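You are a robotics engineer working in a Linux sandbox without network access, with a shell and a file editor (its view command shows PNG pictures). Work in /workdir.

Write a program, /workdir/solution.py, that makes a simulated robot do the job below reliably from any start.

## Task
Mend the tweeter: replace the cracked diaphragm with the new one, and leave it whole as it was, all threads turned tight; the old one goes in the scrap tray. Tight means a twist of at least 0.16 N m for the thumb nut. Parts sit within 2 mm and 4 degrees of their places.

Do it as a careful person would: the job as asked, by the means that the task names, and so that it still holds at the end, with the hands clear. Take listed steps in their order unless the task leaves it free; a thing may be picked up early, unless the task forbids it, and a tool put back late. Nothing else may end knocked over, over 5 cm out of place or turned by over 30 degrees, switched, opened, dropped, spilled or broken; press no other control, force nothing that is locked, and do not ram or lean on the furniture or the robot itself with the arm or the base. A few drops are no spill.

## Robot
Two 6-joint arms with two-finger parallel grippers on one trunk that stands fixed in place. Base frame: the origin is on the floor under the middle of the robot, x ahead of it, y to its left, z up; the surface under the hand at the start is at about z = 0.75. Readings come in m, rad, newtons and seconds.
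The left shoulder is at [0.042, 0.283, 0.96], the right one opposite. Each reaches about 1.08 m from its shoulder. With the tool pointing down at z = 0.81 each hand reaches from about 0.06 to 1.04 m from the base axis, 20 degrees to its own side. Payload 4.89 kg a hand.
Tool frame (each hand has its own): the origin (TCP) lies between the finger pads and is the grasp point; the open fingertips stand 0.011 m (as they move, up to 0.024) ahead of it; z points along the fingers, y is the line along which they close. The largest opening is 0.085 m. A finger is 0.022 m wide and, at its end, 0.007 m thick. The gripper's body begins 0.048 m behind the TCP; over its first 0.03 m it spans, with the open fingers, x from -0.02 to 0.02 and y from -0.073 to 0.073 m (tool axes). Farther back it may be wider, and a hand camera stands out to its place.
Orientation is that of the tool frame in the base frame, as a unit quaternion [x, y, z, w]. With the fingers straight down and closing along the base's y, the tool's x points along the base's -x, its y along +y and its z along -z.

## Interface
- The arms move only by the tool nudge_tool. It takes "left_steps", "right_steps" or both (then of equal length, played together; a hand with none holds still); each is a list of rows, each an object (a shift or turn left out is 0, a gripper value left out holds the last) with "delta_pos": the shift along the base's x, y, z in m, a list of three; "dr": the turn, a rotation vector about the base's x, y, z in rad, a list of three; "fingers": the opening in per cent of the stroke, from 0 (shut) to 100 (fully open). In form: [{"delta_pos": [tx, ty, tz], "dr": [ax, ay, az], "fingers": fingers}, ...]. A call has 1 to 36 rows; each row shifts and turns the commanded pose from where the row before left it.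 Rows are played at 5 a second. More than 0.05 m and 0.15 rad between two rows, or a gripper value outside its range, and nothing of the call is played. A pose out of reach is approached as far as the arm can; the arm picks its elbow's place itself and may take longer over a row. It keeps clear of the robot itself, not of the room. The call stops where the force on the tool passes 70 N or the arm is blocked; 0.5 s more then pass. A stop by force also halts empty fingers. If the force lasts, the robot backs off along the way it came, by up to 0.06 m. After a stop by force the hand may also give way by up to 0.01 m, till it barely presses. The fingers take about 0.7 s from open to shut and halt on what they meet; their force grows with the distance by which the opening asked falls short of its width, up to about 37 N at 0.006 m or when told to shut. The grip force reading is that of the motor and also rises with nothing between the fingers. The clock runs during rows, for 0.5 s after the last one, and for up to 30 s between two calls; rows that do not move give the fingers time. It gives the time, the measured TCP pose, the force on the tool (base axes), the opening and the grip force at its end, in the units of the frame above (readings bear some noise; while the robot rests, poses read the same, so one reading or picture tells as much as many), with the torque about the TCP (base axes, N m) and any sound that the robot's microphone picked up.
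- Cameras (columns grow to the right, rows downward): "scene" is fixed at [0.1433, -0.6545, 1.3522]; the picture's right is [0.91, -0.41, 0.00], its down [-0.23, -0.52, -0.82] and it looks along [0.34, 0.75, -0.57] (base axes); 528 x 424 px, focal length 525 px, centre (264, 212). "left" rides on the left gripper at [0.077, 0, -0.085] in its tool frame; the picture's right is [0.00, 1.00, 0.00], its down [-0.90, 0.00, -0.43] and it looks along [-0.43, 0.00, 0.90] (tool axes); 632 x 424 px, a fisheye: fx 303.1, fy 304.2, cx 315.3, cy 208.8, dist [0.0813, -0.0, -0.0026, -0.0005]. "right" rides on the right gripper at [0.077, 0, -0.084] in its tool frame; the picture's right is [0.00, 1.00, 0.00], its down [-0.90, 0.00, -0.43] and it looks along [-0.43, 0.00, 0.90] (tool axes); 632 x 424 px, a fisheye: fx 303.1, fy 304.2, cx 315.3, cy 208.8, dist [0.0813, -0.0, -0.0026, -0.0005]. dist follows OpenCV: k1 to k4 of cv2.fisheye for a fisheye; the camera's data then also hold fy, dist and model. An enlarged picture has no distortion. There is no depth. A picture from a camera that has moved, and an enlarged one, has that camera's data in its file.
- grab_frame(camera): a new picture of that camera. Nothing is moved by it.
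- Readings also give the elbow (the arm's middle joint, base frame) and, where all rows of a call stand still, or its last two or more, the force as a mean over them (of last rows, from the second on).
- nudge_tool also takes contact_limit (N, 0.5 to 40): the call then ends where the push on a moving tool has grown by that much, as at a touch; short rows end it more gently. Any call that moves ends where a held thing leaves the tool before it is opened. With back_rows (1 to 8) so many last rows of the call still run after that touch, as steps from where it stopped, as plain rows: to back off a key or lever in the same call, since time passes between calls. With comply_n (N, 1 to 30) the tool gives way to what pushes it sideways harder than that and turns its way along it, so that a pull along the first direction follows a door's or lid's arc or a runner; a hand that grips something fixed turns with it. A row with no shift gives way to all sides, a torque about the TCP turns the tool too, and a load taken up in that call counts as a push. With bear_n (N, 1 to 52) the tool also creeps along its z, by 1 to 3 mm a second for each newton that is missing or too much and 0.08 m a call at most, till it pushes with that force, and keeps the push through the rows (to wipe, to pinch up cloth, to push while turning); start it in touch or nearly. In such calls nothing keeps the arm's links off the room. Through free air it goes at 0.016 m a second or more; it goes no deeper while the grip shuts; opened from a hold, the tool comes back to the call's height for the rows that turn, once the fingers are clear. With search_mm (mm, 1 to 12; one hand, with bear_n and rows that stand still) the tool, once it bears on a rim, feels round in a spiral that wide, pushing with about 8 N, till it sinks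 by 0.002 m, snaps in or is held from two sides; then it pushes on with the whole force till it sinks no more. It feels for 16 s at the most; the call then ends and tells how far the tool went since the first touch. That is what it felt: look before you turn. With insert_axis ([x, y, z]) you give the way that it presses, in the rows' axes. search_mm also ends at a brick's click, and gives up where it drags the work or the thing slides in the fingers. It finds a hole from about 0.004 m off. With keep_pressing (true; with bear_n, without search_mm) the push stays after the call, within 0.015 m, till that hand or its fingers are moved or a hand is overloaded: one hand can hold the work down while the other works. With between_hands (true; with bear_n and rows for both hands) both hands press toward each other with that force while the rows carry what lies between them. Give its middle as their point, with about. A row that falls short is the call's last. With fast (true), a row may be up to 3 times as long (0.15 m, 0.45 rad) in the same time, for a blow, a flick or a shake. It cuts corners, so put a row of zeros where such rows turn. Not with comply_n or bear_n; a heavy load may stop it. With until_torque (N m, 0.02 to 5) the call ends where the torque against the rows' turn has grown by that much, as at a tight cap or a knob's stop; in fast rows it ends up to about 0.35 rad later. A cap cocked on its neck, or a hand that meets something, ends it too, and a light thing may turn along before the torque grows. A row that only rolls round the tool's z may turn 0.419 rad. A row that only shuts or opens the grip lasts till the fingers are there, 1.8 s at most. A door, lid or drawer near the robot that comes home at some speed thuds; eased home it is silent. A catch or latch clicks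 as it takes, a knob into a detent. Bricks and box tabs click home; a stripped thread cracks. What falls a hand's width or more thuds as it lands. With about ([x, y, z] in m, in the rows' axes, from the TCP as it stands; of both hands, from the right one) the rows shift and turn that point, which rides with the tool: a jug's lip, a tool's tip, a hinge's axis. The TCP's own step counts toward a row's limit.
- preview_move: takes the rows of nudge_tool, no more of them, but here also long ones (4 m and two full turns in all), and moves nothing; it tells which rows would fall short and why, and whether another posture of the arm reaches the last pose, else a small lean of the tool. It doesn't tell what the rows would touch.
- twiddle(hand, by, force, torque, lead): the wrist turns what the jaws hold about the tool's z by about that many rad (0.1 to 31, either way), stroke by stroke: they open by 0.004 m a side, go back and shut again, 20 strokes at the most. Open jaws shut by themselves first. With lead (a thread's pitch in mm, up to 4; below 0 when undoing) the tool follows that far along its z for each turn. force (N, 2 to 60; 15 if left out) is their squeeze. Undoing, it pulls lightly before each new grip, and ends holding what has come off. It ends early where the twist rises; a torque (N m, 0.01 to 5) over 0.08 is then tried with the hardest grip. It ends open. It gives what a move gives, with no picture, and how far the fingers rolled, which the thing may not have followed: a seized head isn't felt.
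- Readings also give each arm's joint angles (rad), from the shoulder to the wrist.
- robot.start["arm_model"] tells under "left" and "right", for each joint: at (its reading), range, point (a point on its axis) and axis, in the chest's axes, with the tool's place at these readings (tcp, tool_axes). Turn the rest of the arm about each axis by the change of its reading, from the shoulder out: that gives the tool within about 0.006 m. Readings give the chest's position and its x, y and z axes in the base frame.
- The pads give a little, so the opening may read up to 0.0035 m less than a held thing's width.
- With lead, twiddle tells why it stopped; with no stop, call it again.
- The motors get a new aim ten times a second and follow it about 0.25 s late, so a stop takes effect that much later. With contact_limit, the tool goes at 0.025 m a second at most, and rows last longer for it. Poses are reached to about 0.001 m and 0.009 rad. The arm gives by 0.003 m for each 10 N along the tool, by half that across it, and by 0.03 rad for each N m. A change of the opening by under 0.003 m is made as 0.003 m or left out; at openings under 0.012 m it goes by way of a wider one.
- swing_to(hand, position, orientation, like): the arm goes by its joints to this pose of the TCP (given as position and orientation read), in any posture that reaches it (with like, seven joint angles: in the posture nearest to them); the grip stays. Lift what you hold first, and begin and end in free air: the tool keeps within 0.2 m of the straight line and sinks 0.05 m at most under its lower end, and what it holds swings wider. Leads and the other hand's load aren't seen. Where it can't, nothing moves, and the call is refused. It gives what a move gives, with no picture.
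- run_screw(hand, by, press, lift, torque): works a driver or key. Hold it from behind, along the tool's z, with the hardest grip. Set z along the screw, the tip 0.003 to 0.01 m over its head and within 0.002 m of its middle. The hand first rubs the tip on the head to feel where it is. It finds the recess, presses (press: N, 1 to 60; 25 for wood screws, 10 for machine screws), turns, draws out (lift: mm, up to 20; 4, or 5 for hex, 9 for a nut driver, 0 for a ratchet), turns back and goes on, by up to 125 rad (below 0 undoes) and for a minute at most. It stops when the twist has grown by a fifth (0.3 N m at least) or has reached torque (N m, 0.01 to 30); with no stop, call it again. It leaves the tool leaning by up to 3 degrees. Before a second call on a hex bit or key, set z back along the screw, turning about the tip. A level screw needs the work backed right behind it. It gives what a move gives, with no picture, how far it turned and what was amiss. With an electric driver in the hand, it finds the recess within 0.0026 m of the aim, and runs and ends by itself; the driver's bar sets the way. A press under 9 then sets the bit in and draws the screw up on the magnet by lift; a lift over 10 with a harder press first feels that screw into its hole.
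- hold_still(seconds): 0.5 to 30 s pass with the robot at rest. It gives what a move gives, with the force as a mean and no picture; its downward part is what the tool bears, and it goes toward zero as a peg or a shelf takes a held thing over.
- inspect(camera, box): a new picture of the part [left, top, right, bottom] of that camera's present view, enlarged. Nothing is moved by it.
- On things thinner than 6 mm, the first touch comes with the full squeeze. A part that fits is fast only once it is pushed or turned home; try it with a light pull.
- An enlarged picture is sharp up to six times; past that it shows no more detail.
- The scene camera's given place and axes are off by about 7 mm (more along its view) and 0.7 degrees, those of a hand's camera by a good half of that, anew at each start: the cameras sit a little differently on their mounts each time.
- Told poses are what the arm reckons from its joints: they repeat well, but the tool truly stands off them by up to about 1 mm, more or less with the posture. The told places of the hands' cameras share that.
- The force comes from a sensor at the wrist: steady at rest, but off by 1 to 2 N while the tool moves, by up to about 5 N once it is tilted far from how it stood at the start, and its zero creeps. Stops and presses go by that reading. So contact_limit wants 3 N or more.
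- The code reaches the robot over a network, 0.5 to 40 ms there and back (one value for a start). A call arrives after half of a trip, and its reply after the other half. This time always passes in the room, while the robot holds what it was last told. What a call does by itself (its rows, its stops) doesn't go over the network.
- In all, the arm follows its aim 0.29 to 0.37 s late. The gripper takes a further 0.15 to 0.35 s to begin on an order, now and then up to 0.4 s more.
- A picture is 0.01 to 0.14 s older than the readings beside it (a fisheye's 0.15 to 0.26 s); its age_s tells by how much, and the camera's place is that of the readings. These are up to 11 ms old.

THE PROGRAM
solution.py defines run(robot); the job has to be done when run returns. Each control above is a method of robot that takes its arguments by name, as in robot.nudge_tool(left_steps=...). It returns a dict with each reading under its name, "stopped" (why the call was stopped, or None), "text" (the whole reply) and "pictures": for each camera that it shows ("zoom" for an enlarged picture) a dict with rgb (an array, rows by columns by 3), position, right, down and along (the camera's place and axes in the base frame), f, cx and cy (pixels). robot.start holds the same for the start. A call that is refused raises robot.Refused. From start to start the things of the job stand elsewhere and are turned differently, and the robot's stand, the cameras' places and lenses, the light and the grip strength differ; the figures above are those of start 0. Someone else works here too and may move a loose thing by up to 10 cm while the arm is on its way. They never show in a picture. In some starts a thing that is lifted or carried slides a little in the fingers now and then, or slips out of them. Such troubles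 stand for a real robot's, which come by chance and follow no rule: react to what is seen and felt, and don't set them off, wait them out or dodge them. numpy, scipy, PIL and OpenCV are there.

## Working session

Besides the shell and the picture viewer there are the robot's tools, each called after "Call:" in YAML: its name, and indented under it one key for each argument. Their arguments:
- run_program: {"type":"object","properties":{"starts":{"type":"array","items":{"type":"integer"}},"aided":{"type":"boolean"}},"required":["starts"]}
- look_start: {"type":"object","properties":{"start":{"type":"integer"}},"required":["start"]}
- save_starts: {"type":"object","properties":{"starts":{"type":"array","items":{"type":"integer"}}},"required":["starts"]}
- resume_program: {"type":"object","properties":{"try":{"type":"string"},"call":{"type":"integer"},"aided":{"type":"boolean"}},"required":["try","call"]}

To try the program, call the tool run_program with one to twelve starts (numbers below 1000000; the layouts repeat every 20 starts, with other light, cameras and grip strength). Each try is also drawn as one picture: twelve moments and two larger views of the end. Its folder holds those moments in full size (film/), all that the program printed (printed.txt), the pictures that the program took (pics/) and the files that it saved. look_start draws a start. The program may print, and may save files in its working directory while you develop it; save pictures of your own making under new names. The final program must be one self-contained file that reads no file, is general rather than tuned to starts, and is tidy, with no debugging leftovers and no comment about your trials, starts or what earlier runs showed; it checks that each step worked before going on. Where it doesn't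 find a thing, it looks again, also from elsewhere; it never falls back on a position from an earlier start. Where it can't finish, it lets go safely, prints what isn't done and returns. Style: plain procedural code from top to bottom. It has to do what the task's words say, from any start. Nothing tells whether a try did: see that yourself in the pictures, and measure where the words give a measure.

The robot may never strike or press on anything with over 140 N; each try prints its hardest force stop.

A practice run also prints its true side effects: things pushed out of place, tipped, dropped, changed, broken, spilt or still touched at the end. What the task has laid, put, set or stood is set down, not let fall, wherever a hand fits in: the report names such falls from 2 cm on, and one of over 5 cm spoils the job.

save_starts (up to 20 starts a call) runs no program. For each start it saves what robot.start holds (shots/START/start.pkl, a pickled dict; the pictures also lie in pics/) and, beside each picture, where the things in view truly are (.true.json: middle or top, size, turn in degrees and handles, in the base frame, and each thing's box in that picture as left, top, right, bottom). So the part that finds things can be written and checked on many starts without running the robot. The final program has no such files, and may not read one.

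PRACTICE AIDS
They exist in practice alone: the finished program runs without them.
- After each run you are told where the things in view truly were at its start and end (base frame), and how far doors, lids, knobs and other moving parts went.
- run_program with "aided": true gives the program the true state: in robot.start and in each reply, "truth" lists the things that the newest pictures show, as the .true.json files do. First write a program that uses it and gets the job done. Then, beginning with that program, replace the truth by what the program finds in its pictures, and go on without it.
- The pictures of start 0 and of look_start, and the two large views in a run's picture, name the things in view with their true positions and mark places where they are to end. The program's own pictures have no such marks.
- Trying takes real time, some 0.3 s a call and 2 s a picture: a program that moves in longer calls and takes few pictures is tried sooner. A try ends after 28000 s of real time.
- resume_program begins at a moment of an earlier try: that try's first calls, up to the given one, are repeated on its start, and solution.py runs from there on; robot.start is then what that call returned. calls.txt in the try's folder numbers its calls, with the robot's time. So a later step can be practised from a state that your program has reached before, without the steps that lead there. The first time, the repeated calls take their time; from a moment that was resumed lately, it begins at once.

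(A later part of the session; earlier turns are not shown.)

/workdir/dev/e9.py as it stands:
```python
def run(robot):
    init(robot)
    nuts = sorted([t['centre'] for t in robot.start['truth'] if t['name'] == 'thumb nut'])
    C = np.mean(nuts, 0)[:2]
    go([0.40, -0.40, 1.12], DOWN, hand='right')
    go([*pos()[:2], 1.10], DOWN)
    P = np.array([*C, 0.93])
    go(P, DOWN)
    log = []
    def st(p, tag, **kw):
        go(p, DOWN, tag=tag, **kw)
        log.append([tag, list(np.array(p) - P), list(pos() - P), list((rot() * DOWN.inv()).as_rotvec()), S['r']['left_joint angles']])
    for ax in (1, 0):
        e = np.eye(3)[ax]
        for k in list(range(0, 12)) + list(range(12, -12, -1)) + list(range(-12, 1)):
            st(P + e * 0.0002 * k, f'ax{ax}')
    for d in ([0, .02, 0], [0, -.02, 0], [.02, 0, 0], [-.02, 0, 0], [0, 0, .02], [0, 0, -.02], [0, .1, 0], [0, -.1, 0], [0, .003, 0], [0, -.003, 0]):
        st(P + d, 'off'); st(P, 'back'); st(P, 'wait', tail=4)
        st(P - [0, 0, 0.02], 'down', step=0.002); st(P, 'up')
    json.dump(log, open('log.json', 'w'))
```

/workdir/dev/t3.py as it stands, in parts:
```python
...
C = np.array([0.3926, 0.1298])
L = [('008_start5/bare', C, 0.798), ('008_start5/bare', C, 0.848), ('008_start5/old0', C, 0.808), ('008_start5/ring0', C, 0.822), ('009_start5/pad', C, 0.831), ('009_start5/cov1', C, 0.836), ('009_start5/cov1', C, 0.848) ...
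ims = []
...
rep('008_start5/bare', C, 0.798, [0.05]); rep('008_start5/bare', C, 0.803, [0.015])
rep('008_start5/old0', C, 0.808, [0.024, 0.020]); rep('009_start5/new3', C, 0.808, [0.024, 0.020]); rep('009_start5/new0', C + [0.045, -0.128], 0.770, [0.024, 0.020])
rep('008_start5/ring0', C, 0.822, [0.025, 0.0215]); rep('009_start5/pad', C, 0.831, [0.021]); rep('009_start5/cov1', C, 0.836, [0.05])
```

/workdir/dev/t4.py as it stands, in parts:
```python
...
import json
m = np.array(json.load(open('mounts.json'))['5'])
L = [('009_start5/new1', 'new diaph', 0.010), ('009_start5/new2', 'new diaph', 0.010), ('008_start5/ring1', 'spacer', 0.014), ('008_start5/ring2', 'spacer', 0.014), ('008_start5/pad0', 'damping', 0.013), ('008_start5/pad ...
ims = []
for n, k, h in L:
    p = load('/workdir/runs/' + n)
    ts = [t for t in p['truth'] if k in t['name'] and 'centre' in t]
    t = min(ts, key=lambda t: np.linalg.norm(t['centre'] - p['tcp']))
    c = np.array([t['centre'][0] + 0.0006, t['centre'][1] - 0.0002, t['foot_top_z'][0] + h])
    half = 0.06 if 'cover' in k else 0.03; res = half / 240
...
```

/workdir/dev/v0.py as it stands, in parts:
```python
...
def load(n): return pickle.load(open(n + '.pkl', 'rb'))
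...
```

View /workdir/pics/m.png

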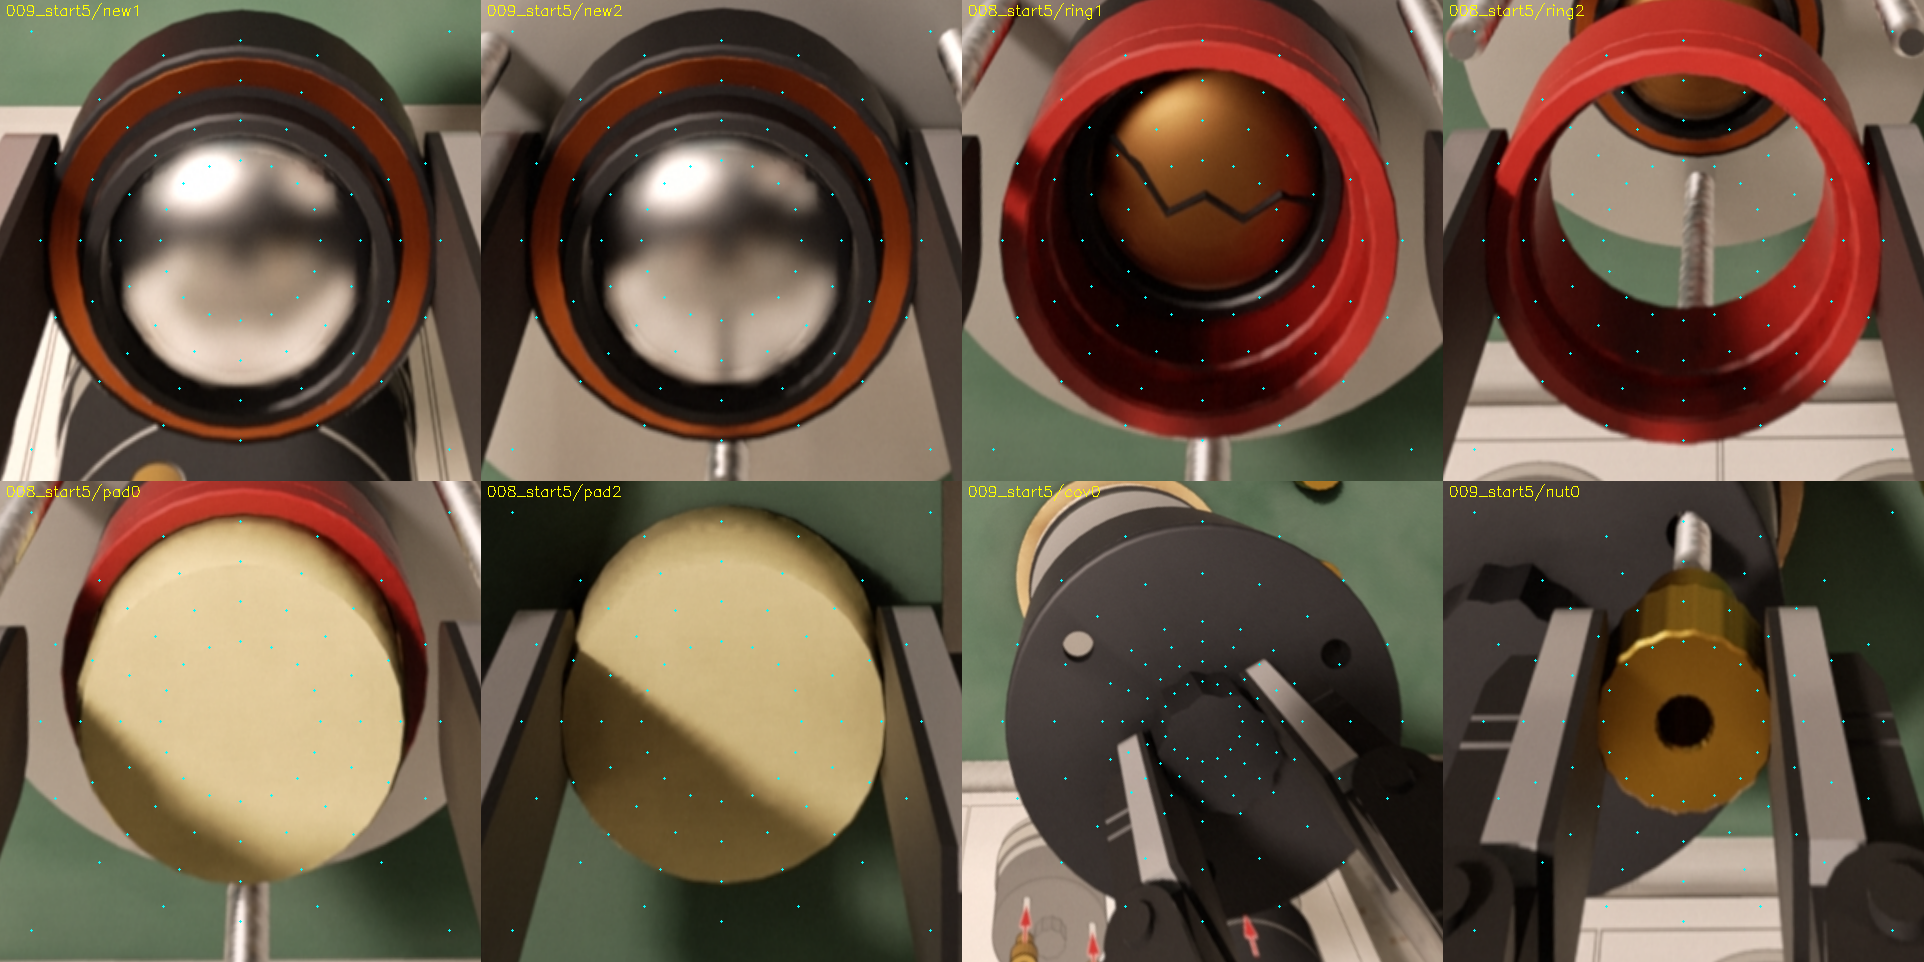

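```bash
cd /workdir/dev; cat > s.py <<'EOF'
"""Mend the tweeter: swap its cracked diaphragm for the new one and close it up tight.

The left hand does the work and its camera does the looking. Lengths are in metres and
angles in radians. A pose is six numbers in the base frame: the middle of a part's
underside, and a rotation vector.
"""
from itertools import combinations
from types import SimpleNamespace

import cv2
import numpy as np
from scipy.optimize import least_squares
from scipy.spatial.transform import Rotation

DOWN = Rotation.from_quat([0, 1, 0, 0])
UP = np.array([0.0, 0.0, 1.0])
STROKE = 0.085
MAT_LEVEL = 0.76
HOVER = 0.16
CLEAR = 0.106
ZOOM_BOX = [165, 70, 465, 370]
VANTAGES = [(0.40, 0.10), (0.40, -0.12), (0.40, 0.34), (0.55, 0.10), (0.28, 0.10)]

STUDS = [0.037 * np.array([np.cos(a), np.sin(a)]) for a in np.radians([0, 120, 240])]
STUD_TOP = 0.088
KNOB_TOP = 0.087
PITCH = 0.001
WRIST = 2.85
TIGHT = 0.22

PARTS = {
    "nut": SimpleNamespace(radius=0.0115, top=0.021, width=0.0228, grasp=0.035, seat=0.076, lead=0.006),
    "cover": SimpleNamespace(radius=0.05, top=0.038, width=0.0276, grasp=0.063, seat=0.038, lead=0.0175),
    "pad": SimpleNamespace(radius=0.021, top=0.013, width=0.042, grasp=0.028, seat=0.058, lead=0.004),
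    "ring": SimpleNamespace(radius=0.025, top=0.014, width=0.05, grasp=0.024, seat=0.048, lead=0.004),
    "cracked diaphragm": SimpleNamespace(radius=0.025, top=0.011, width=0.05, grasp=0.023, seat=0.038, lead=0.005),
    "new diaphragm": SimpleNamespace(radius=0.025, top=0.011, width=0.05, grasp=0.023, seat=0.038, lead=0.005),
}

ORANGE = (1.0, -0.3, -0.7)
ORIGIN = (0.0, 0.0)
DIAPHRAGM_RIMS = [(0.0238, 0.0112, "all", ORIGIN, ORANGE)]
RIMS = {
    "nut": [(0.0114, 0.021, "all", ORIGIN, None), (0.0033, 0.021, "all", ORIGIN, None)],
    "cover": [(0.0495, 0.038, "all", ORIGIN, None)] + [(0.0037, 0.038, "all", at, None) for at in STUDS],
    "pad": [(0.0203, 0.013, "far", ORIGIN, None), (0.021, 0.0, "near", ORIGIN, None)],
    "ring": [(0.0249, 0.014, "far", ORIGIN, None), (0.0215, 0.014, "near", ORIGIN, None), (0.025, 0.0, "near", ORIGIN, None)],
    "cracked diaphragm": DIAPHRAGM_RIMS,
    "new diaphragm": DIAPHRAGM_RIMS,
    "magnet": [(0.0502, 0.038, "all", ORIGIN, None)],
    "stud": [(0.0025, STUD_TOP, "far", ORIGIN, None)],
}
POSTS = {
    "magnet": [(0.0025, 0.042, STUD_TOP, at) for at in STUDS],
    "stud": [(0.0025, 0.078, STUD_TOP, ORIGIN)],
}


def camera(picture, mount):
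    axes = np.array([picture["right"], picture["down"], picture["along"]]).T
    return picture["position"] + axes @ mount[:3], axes @ Rotation.from_rotvec(mount[3:]).as_matrix()


def project(picture, mount, points):
    eye, axes = camera(picture, mount)
    x, y, z = np.moveaxis((points - eye) @ axes, -1, 0)
    if picture.get("model") == "fisheye":
        off_axis = np.hypot(x, y) + 1e-9
        angle = np.arctan2(off_axis, z)
        scale = angle * np.polyval([*picture["dist"][::-1], 1], angle ** 2) / off_axis
    else:
        scale = 1 / np.maximum(z, 1e-3)
    return np.stack([picture["cx"] + picture["f"] * scale * x,
                     picture["cy"] + picture.get("fy", picture["f"]) * scale * y], -1)


def sample(picture, pixels):
    pixels = pixels.astype(np.float32)
    return cv2.remap(picture["rgb"].astype(np.float32), pixels[..., 0], pixels[..., 1], cv2.INTER_LINEAR)


def placed(pose, points):
    return pose[:3] + points @ Rotation.from_rotvec(pose[3:]).as_matrix().T


def outline(kind, pose, eye):
    eye = Rotation.from_rotvec(pose[3:]).inv().apply(eye - pose[:3])
    points, tangents, tints, index = [], [], [], []
    for n, (radius, height, side, at, tint) in enumerate(RIMS[kind]):
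        angles = np.linspace(0, 2 * np.pi, int(np.clip(radius * 4000, 32, 120)), endpoint=False)
        out = np.stack([np.cos(angles), np.sin(angles), 0 * angles], -1)
        rim = np.array([*at, height]) + radius * out
        facing = np.sum((eye - rim) * out, axis=1) > 0
        keep = {"all": facing | True, "near": facing, "far": ~facing}[side]
        points += list(rim[keep])
        tangents += list(np.cross(UP, out[keep]))
        tints += [tint or (0, 0, 0)] * keep.sum()
        index += [n] * keep.sum()
    for radius, low, high, at in POSTS.get(kind, []):
        across = np.cross(UP, eye - [*at, 0])
        for sign in (1, -1):
            for height in np.arange(low, high, 0.0015):
                points.append(np.array([*at, height]) + sign * radius * across / np.linalg.norm(across))
                tangents.append(UP)
                tints.append((0, 0, 0))
                index.append(-1)
    return np.array(points), np.array(tangents), np.array(tints, float), np.array(index)


def edges(picture, mount, kind, pose, reach):
    eye = camera(picture, mount)[0]
    points, tangents, tints, index = outline(kind, pose, eye)
    pixels = project(picture, mount, placed(pose, points))
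    along = project(picture, mount, placed(pose, points + 1e-4 * tangents)) - pixels
    normals = along[:, ::-1] * [-1, 1] / np.linalg.norm(along, axis=1)[:, None]
    per_metre = picture["f"] / np.linalg.norm(placed(pose, points) - eye, axis=1)[:, None]
    offsets = np.arange(-reach, reach + 5e-5, 1e-4)
    profiles = sample(picture, pixels[:, None] + (normals * per_metre)[:, None] * offsets[None, :, None])
    slopes = -np.gradient(cv2.GaussianBlur(np.sqrt(profiles + 4), (0, 1), 1.5), axis=1)
    strength = np.where(tints.any(axis=1)[:, None], np.einsum("ijk,ik->ij", slopes, tints), np.linalg.norm(slopes, axis=2))
    best = strength.argmax(axis=1)
    good = (best > 1) & (best < len(offsets) - 2) & (strength.max(axis=1) > 0.05)
    return points, pixels + normals * per_metre * offsets[best][:, None], normals / per_metre, good, index


def fit(picture, mount, kind, pose, free, reaches=(0.0025, 0.0015, 0.0012)):
    for reach in reaches:
        points, found, normals, good, index = edges(picture, mount, kind, pose, reach)
        if good.sum() < 8:
            return pose, 0.0

        def misfit(change):
            pixels = project(picture, mount, placed(pose + change @ free, points[good]))
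            return 1000 * np.sum((pixels - found[good]) * normals[good], axis=1)

        result = least_squares(misfit, np.zeros(len(free)), loss="cauchy", f_scale=0.2, x_scale="jac")
        pose = pose + result.x @ free
    return pose, np.sum(np.abs(result.fun) < 0.35) / len(points)
EOF
cat > t5.py <<'EOF'
import sys; sys.dont_write_bytecode = True
from s import *
import s, json, pickle
np.set_printoptions(precision=2, suppress=True, linewidth=180)
m = np.array(json.load(open('mounts.json'))['5'])
I = np.eye(6)
NAME = {'nut': 'thumb nut', 'cover': 'tweeter cover', 'pad': 'damping', 'ring': 'spacer', 'magnet': 'magnet', 'stud': 'magnet'}
L = [('009_start5/new0', 'new diaphragm'), ('009_start5/new1', 'new diaphragm'), ('009_start5/new2', 'new diaphragm'), ('009_start5/new3', 'new diaphragm'), ('008_start5/old0', 'cracked diaphragm'), ('008_start5/old1', 'cracked diaphragm'),
     ('008_start5/ring0', 'ring'), ('008_start5/ring1', 'ring'), ('008_start5/ring2', 'ring'), ('009_start5/ring', 'ring'), ('008_start5/pad0', 'pad'), ('008_start5/pad1', 'pad'), ('008_start5/pad2', 'pad'), ('009_start5/pad', 'pad'), ('009_start5/cov0', 'cover'), ('009_start5/cov1', 'cover'), ('009_start5/nut0', 'nut'), ('008_start5/bare', 'magnet'), ('009_start5/pad', 'magnet'), ('009_start5/cov1', 'stud')]
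ims = []
for n, k in L:
    p = pickle.load(open('/workdir/runs/' + n + '.pkl', 'rb'))
    ts = [t for t in p['truth'] if NAME.get(k, k) in t['name'] and 'centre' in t]
    t = min(ts, key=lambda t: np.linalg.norm(t['centre'] - p['tcp']))
    c = np.array([t['centre'][0] + 0.0006, t['centre'][1] - 0.0002, t['foot_top_z'][0], 0, 0, 0])
    if k == 'stud': c[:2] += STUDS[1]
    free = I[[0, 1, 5]] if k in ('cover', 'magnet') else I[:2]
    a, q = fit(p, m, k, c, free)
    b, q2 = fit(p, m, k, c, np.vstack([free, I[2]]))
    d, q3 = fit(p, m, k, c, np.vstack([free, I[2], I[4]]))
    f = lambda a: np.r_[(a - c)[:3] * 1e3, np.degrees(a[4:])]
    print(f'{n[4:]:14s}{k[:7]:8s}', f(a)[[0, 1, 4]], round(q, 2), '|', f(b)[:3], round(q2, 2), '|', f(d)[:4], round(q3, 2))
    im = p['rgb'].copy()
    pts, found, nn, good, idx = edges(p, m, k, a, 0.0012)
    uv = project(p, m, placed(a, pts))
    for u, g, e in zip(uv, good, np.abs(np.sum((uv - found) * nn, 1))): cv2.circle(im, tuple(np.round(u * 16).astype(int)), 20, (0, 255, 0) if g and e < 0.00035 else (255, 0, 255), -1, cv2.LINE_AA, 4)
    lo, hi = uv.min(0), uv.max(0); mid = (lo + hi) / 2; h = (hi - lo).max() / 2 + 20
    im = cv2.warpAffine(im, np.array([[190 / h, 0, 190 - mid[0] * 190 / h], [0, 190 / h, 190 - mid[1] * 190 / h]]), (380, 380))
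    ims.append(im)
cv2.imwrite('/workdir/pics/m.png', np.vstack([np.hstack(ims[i:i + 5]) for i in range(0, 20, 5)])[:, :, ::-1])
EOF
python3 t5.py
```

```text
start5/new0   new dia  [-0.42 -0.82  0.  ] 1.0 | [-0.62 -0.81  0.6 ] 1.0 | [-0.47 -0.8   0.41 -0.41] 1.0
start5/new1   new dia  [ 0.21 -0.14  0.  ] 0.95 | [ 0.78 -0.16 -0.76] 1.0 | [ 0.89 -0.16 -0.86 -0.22] 1.0
start5/new2   new dia  [ 0.03 -0.06  0.  ] 1.0 | [ 0.54 -0.1  -0.69] 1.0 | [ 0.6  -0.1  -0.75 -0.08] 1.0
start5/new3   new dia  [-0.17 -0.14  0.  ] 0.96 | [ 0.3  -0.11 -1.09] 0.97 | [ 0.37 -0.1  -1.18 -0.2 ] 0.97
start5/old0   cracked  [-0.5  -0.39  0.  ] 0.93 | [-0.05 -0.38 -1.01] 0.99 | [ 0.13 -0.36 -1.27 -0.45] 0.97
start5/old1   cracked  [-0.26  0.12  0.  ] 0.99 | [ 0.19  0.11 -0.58] 1.0 | [ 0.17  0.12 -0.56  0.04] 1.0
start5/ring0  ring     [ 0.17 -0.61  0.  ] 0.87 | [ 0.29 -0.64 -0.28] 0.88 | [ 0.26 -0.62 -0.25  0.03] 0.88
start5/ring1  ring     [-0.08 -0.42  0.  ] 0.94 | [ 0.12 -0.43 -0.33] 0.95 | [ 0.03 -0.42 -0.22  0.23] 0.96
start5/ring2  ring     [ 0.71 -0.09  0.  ] 0.9 | [ 1.03 -0.11 -0.53] 0.9 | [ 0.94 -0.11 -0.43  0.24] 0.92
start5/ring   ring     [-0.2  -0.58  0.  ] 0.72 | [ 0.09 -0.6  -0.53] 0.73 | [-0.39 -0.61  0.12  1.32] 0.7
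start5/pad0   pad      [0.17 0.16 0.  ] 0.59 | [ 2.32  0.26 -2.22] 0.62 | [ 1.32  0.12 -0.8   5.04] 0.73
start5/pad1   pad      [1.13 0.1  0.  ] 0.93 | [ 1.58  0.1  -0.69] 0.96 | [ 1.24  0.12 -0.28  1.45] 0.96
start5/pad2   pad      [-0.05  0.15  0.  ] 0.88 | [ 0.15  0.14 -0.23] 0.85 | [-0.11  0.16  0.09  1.37] 0.93
start5/pad    pad      [0.37 0.59 0.  ] 0.52 | [ 3.11  0.01 -4.57] 0.67 | [ 0.59  0.49 -0.59  9.3 ] 0.79
start5/cov0   cover    [ 0.45  0.46 -2.24] 0.65 | [0.41 0.46 0.09] 0.62 | [-0.09  0.33  0.32  0.68] 0.69
start5/cov1   cover    [-0.76 -0.18  0.95] 0.56 | [-0.66 -0.21 -0.27] 0.56 | [-1.09 -0.14  0.23  0.49] 0.63
start5/nut0   nut      [-0.02  0.19  0.  ] 0.71 | [ 0.26  0.18 -0.37] 0.73 | [ 3.4   0.08 -2.97 -3.17] 0.78
start5/bare   magnet   [ 0.16 -0.36 -0.58] 0.56 | [ 0.2  -0.34 -0.09] 0.56 | [-0.41 -0.3   0.49  0.78] 0.62
start5/pad    magnet   [-0.58  0.34  1.04] 0.63 | [-0.47  0.34 -0.35] 0.66 | [-1.2   0.41  0.28  1.04] 0.66
start5/cov1   stud     [-0.79  0.71  0.  ] 0.8 | [-13.16  -6.12  33.96] 0.9 | [-10.54  -6.08  33.96  -1.75] 0.97
```

View /workdir/pics/m.png

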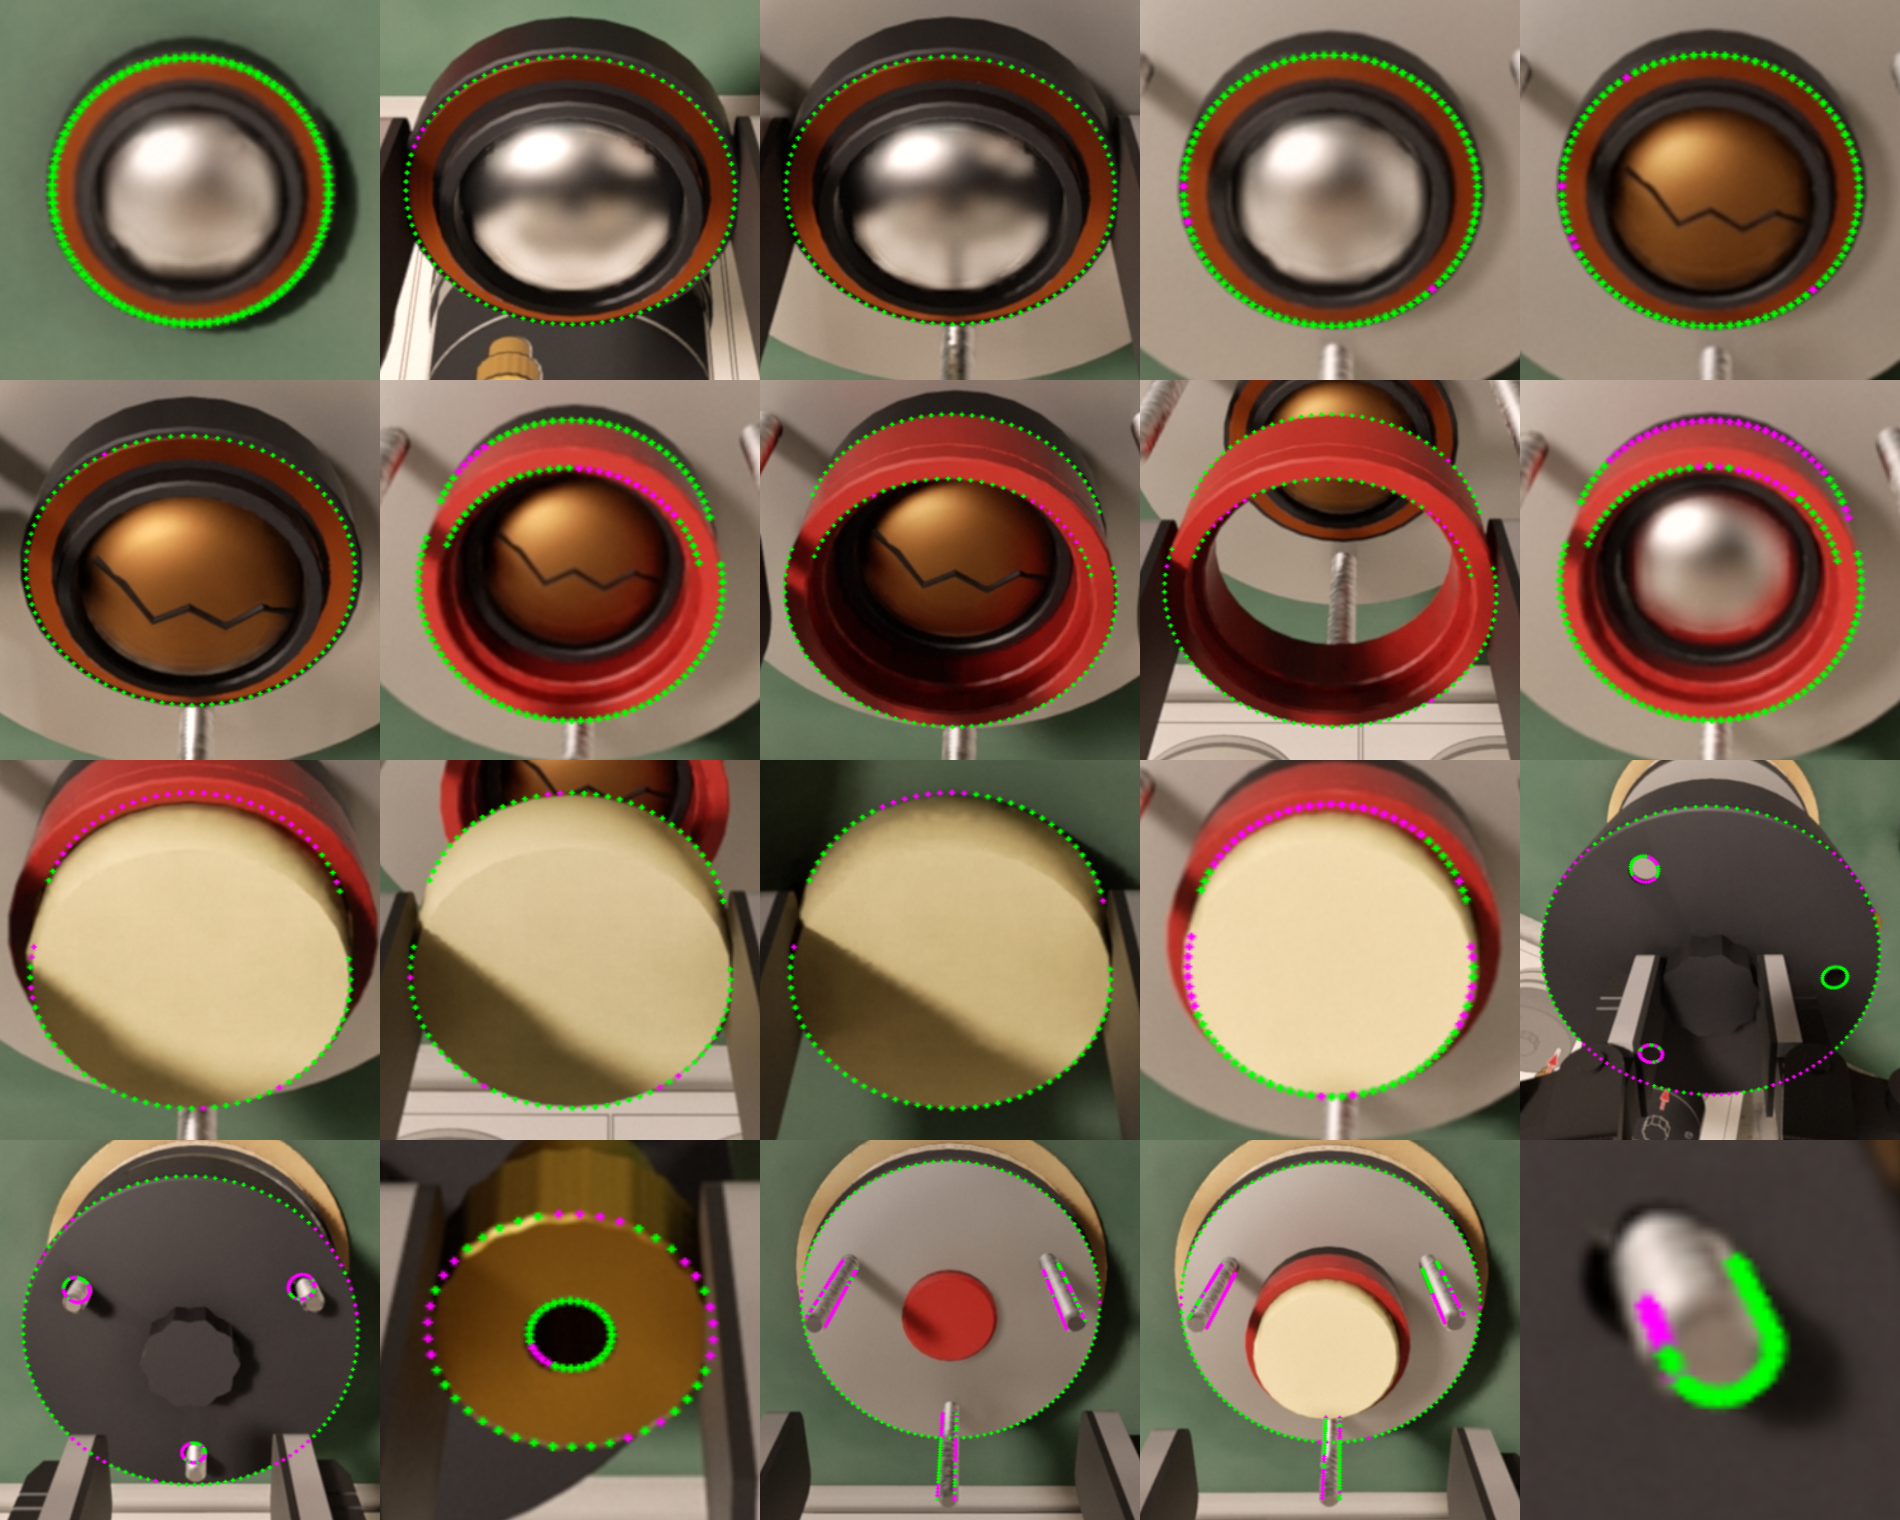

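```bash
cd /workdir/dev; cat > t6.py <<'EOF'
import sys; sys.dont_write_bytecode = True
from s import *
import s, json, pickle
m = np.array(json.load(open('mounts.json'))['5'])
I = np.eye(6)
rows = []
for n in ['008_start5/bare', '009_start5/pad', '008_start5/pad0', '009_start5/cov1']:
    p = pickle.load(open('/workdir/runs/' + n + '.pkl', 'rb'))
    c = np.array([0.3926, 0.1298, 0.76, 0, 0, 0])
    s.POSTS['magnet'] = []
    a, q = fit(p, m, 'magnet', c, I[:2]) if 'cov' not in n else (c, 0)
    eye = camera(p, m)[0]
    row = []
    for at in STUDS:
        P = a[:3] + [*at, 0]
        ac = np.cross(UP, eye - P); ac /= np.linalg.norm(ac)
        H, W = np.meshgrid(np.arange(0.098, 0.03, -0.00015), np.arange(-0.009, 0.009, 0.00015), indexing='ij')
        im = np.clip(sample(p, project(p, m, P + H[..., None] * UP + W[..., None] * ac)), 0, 255).astype(np.uint8)
        for w in (-0.00275, 0.00275): im[::12, int(round((w + 0.009) / 0.00015))] = (255, 0, 255)
        row.append(im)
    rows.append(np.hstack(row))
cv2.imwrite('/workdir/pics/m.png', np.hstack(rows)[:, :, ::-1])
EOF
python3 t6.py
```

```text
(no output)
```

View /workdir/pics/m.png

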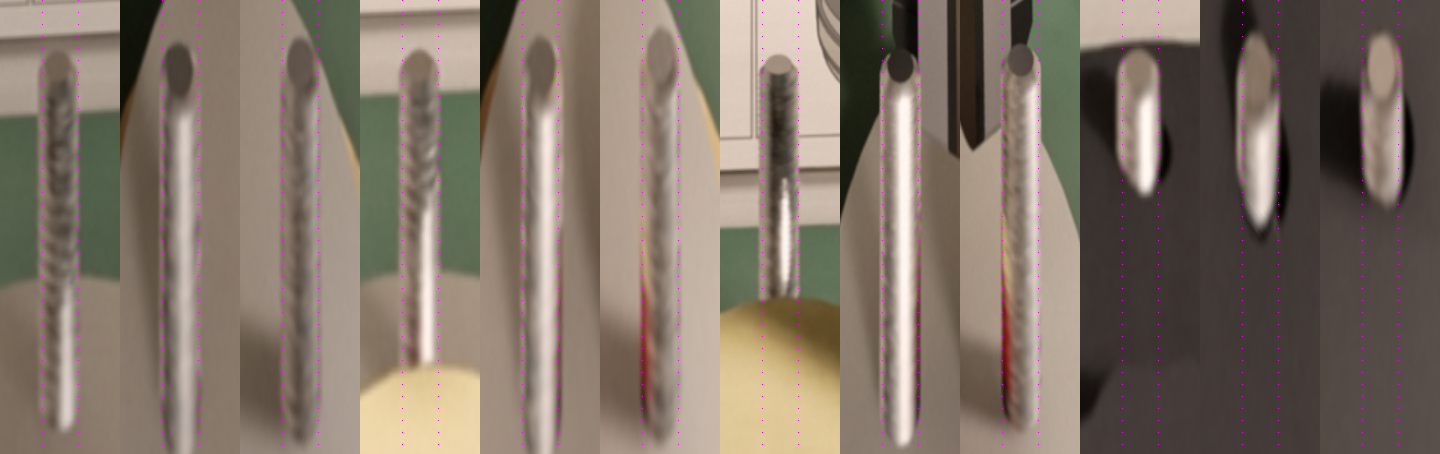

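```bash
cd /workdir/dev; sed -i 's/(0.0025, 0.042, STUD_TOP, at)/(0.003, 0.042, 0.087, at)/; s/(0.0025, 0.078, STUD_TOP, ORIGIN)/(0.003, 0.077, 0.087, ORIGIN)/; s/"stud": \[(0.0025, STUD_TOP, "far"/"stud": [(0.0026, STUD_TOP, "far"/; s/(0.0238, 0.0112/(0.0237, 0.0107/; s/(0.0203, 0.013, "far", ORIGIN, None), (0.021, 0.0, "near"/(0.0205, 0.013, "far", ORIGIN, None), (0.0207, 0.0, "near"/; s/(0.0215, 0.014, "near"/(0.0212, 0.014, "near"/' s.py; python3 t5.py | tail -14
```

```text
start5/ring0  ring     [ 0.13 -0.63  0.  ] 0.84 | [ 0.25 -0.64 -0.25] 0.82 | [ 0.32 -0.64 -0.29 -0.72] 0.84
start5/ring1  ring     [-0.17 -0.41  0.  ] 0.95 | [ 0.03 -0.42 -0.27] 0.9 | [ 0.14 -0.43 -0.39 -0.35] 0.94
start5/ring2  ring     [ 0.58 -0.09  0.  ] 0.9 | [ 0.97 -0.1  -0.49] 0.87 | [ 1.07 -0.1  -0.62 -0.37] 0.9
start5/ring   ring     [-0.31 -0.6   0.  ] 0.68 | [-0.41 -0.58  0.19] 0.69 | [-0.68 -0.59  0.56  0.64] 0.68
start5/pad0   pad      [-0.11  0.06  0.  ] 0.59 | [ 1.86  0.18 -2.05] 0.65 | [ 1.63  0.06 -1.52  3.6 ] 0.73
start5/pad1   pad      [0.74 0.1  0.  ] 0.87 | [ 1.26  0.05 -0.65] 0.85 | [ 1.01  0.06 -0.34  0.94] 0.89
start5/pad2   pad      [-0.34  0.2   0.  ] 0.85 | [-0.16  0.18 -0.23] 0.87 | [-0.15  0.18 -0.23  0.02] 0.87
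start5/pad    pad      [0.05 0.53 0.  ] 0.59 | [ 2.6   0.09 -4.08] 0.67 | [ 0.65  0.36 -1.1   8.02] 0.76
start5/cov0   cover    [ 0.45  0.46 -2.24] 0.65 | [0.41 0.46 0.09] 0.62 | [-0.09  0.33  0.32  0.68] 0.69
start5/cov1   cover    [-0.76 -0.18  0.95] 0.56 | [-0.66 -0.21 -0.27] 0.56 | [-1.09 -0.14  0.23  0.49] 0.63
start5/nut0   nut      [-0.02  0.19  0.  ] 0.71 | [ 0.26  0.18 -0.37] 0.73 | [ 3.4   0.08 -2.97 -3.17] 0.78
start5/bare   magnet   [ 0.11 -0.43  0.5 ] 0.74 | [ 0.12 -0.44 -0.01] 0.75 | [-0.09 -0.46  0.19  0.25] 0.74
start5/pad    magnet   [-0.56  0.31  0.39] 0.68 | [-0.48  0.3  -0.35] 0.73 | [-1.16  0.28  0.27  0.85] 0.75
start5/cov1   stud     [-0.69  0.42  0.  ] 0.7 | [-5.16 -2.09 12.39] 0.87 | [ 2.22 -2.02 13.26 -5.11] 0.9
```

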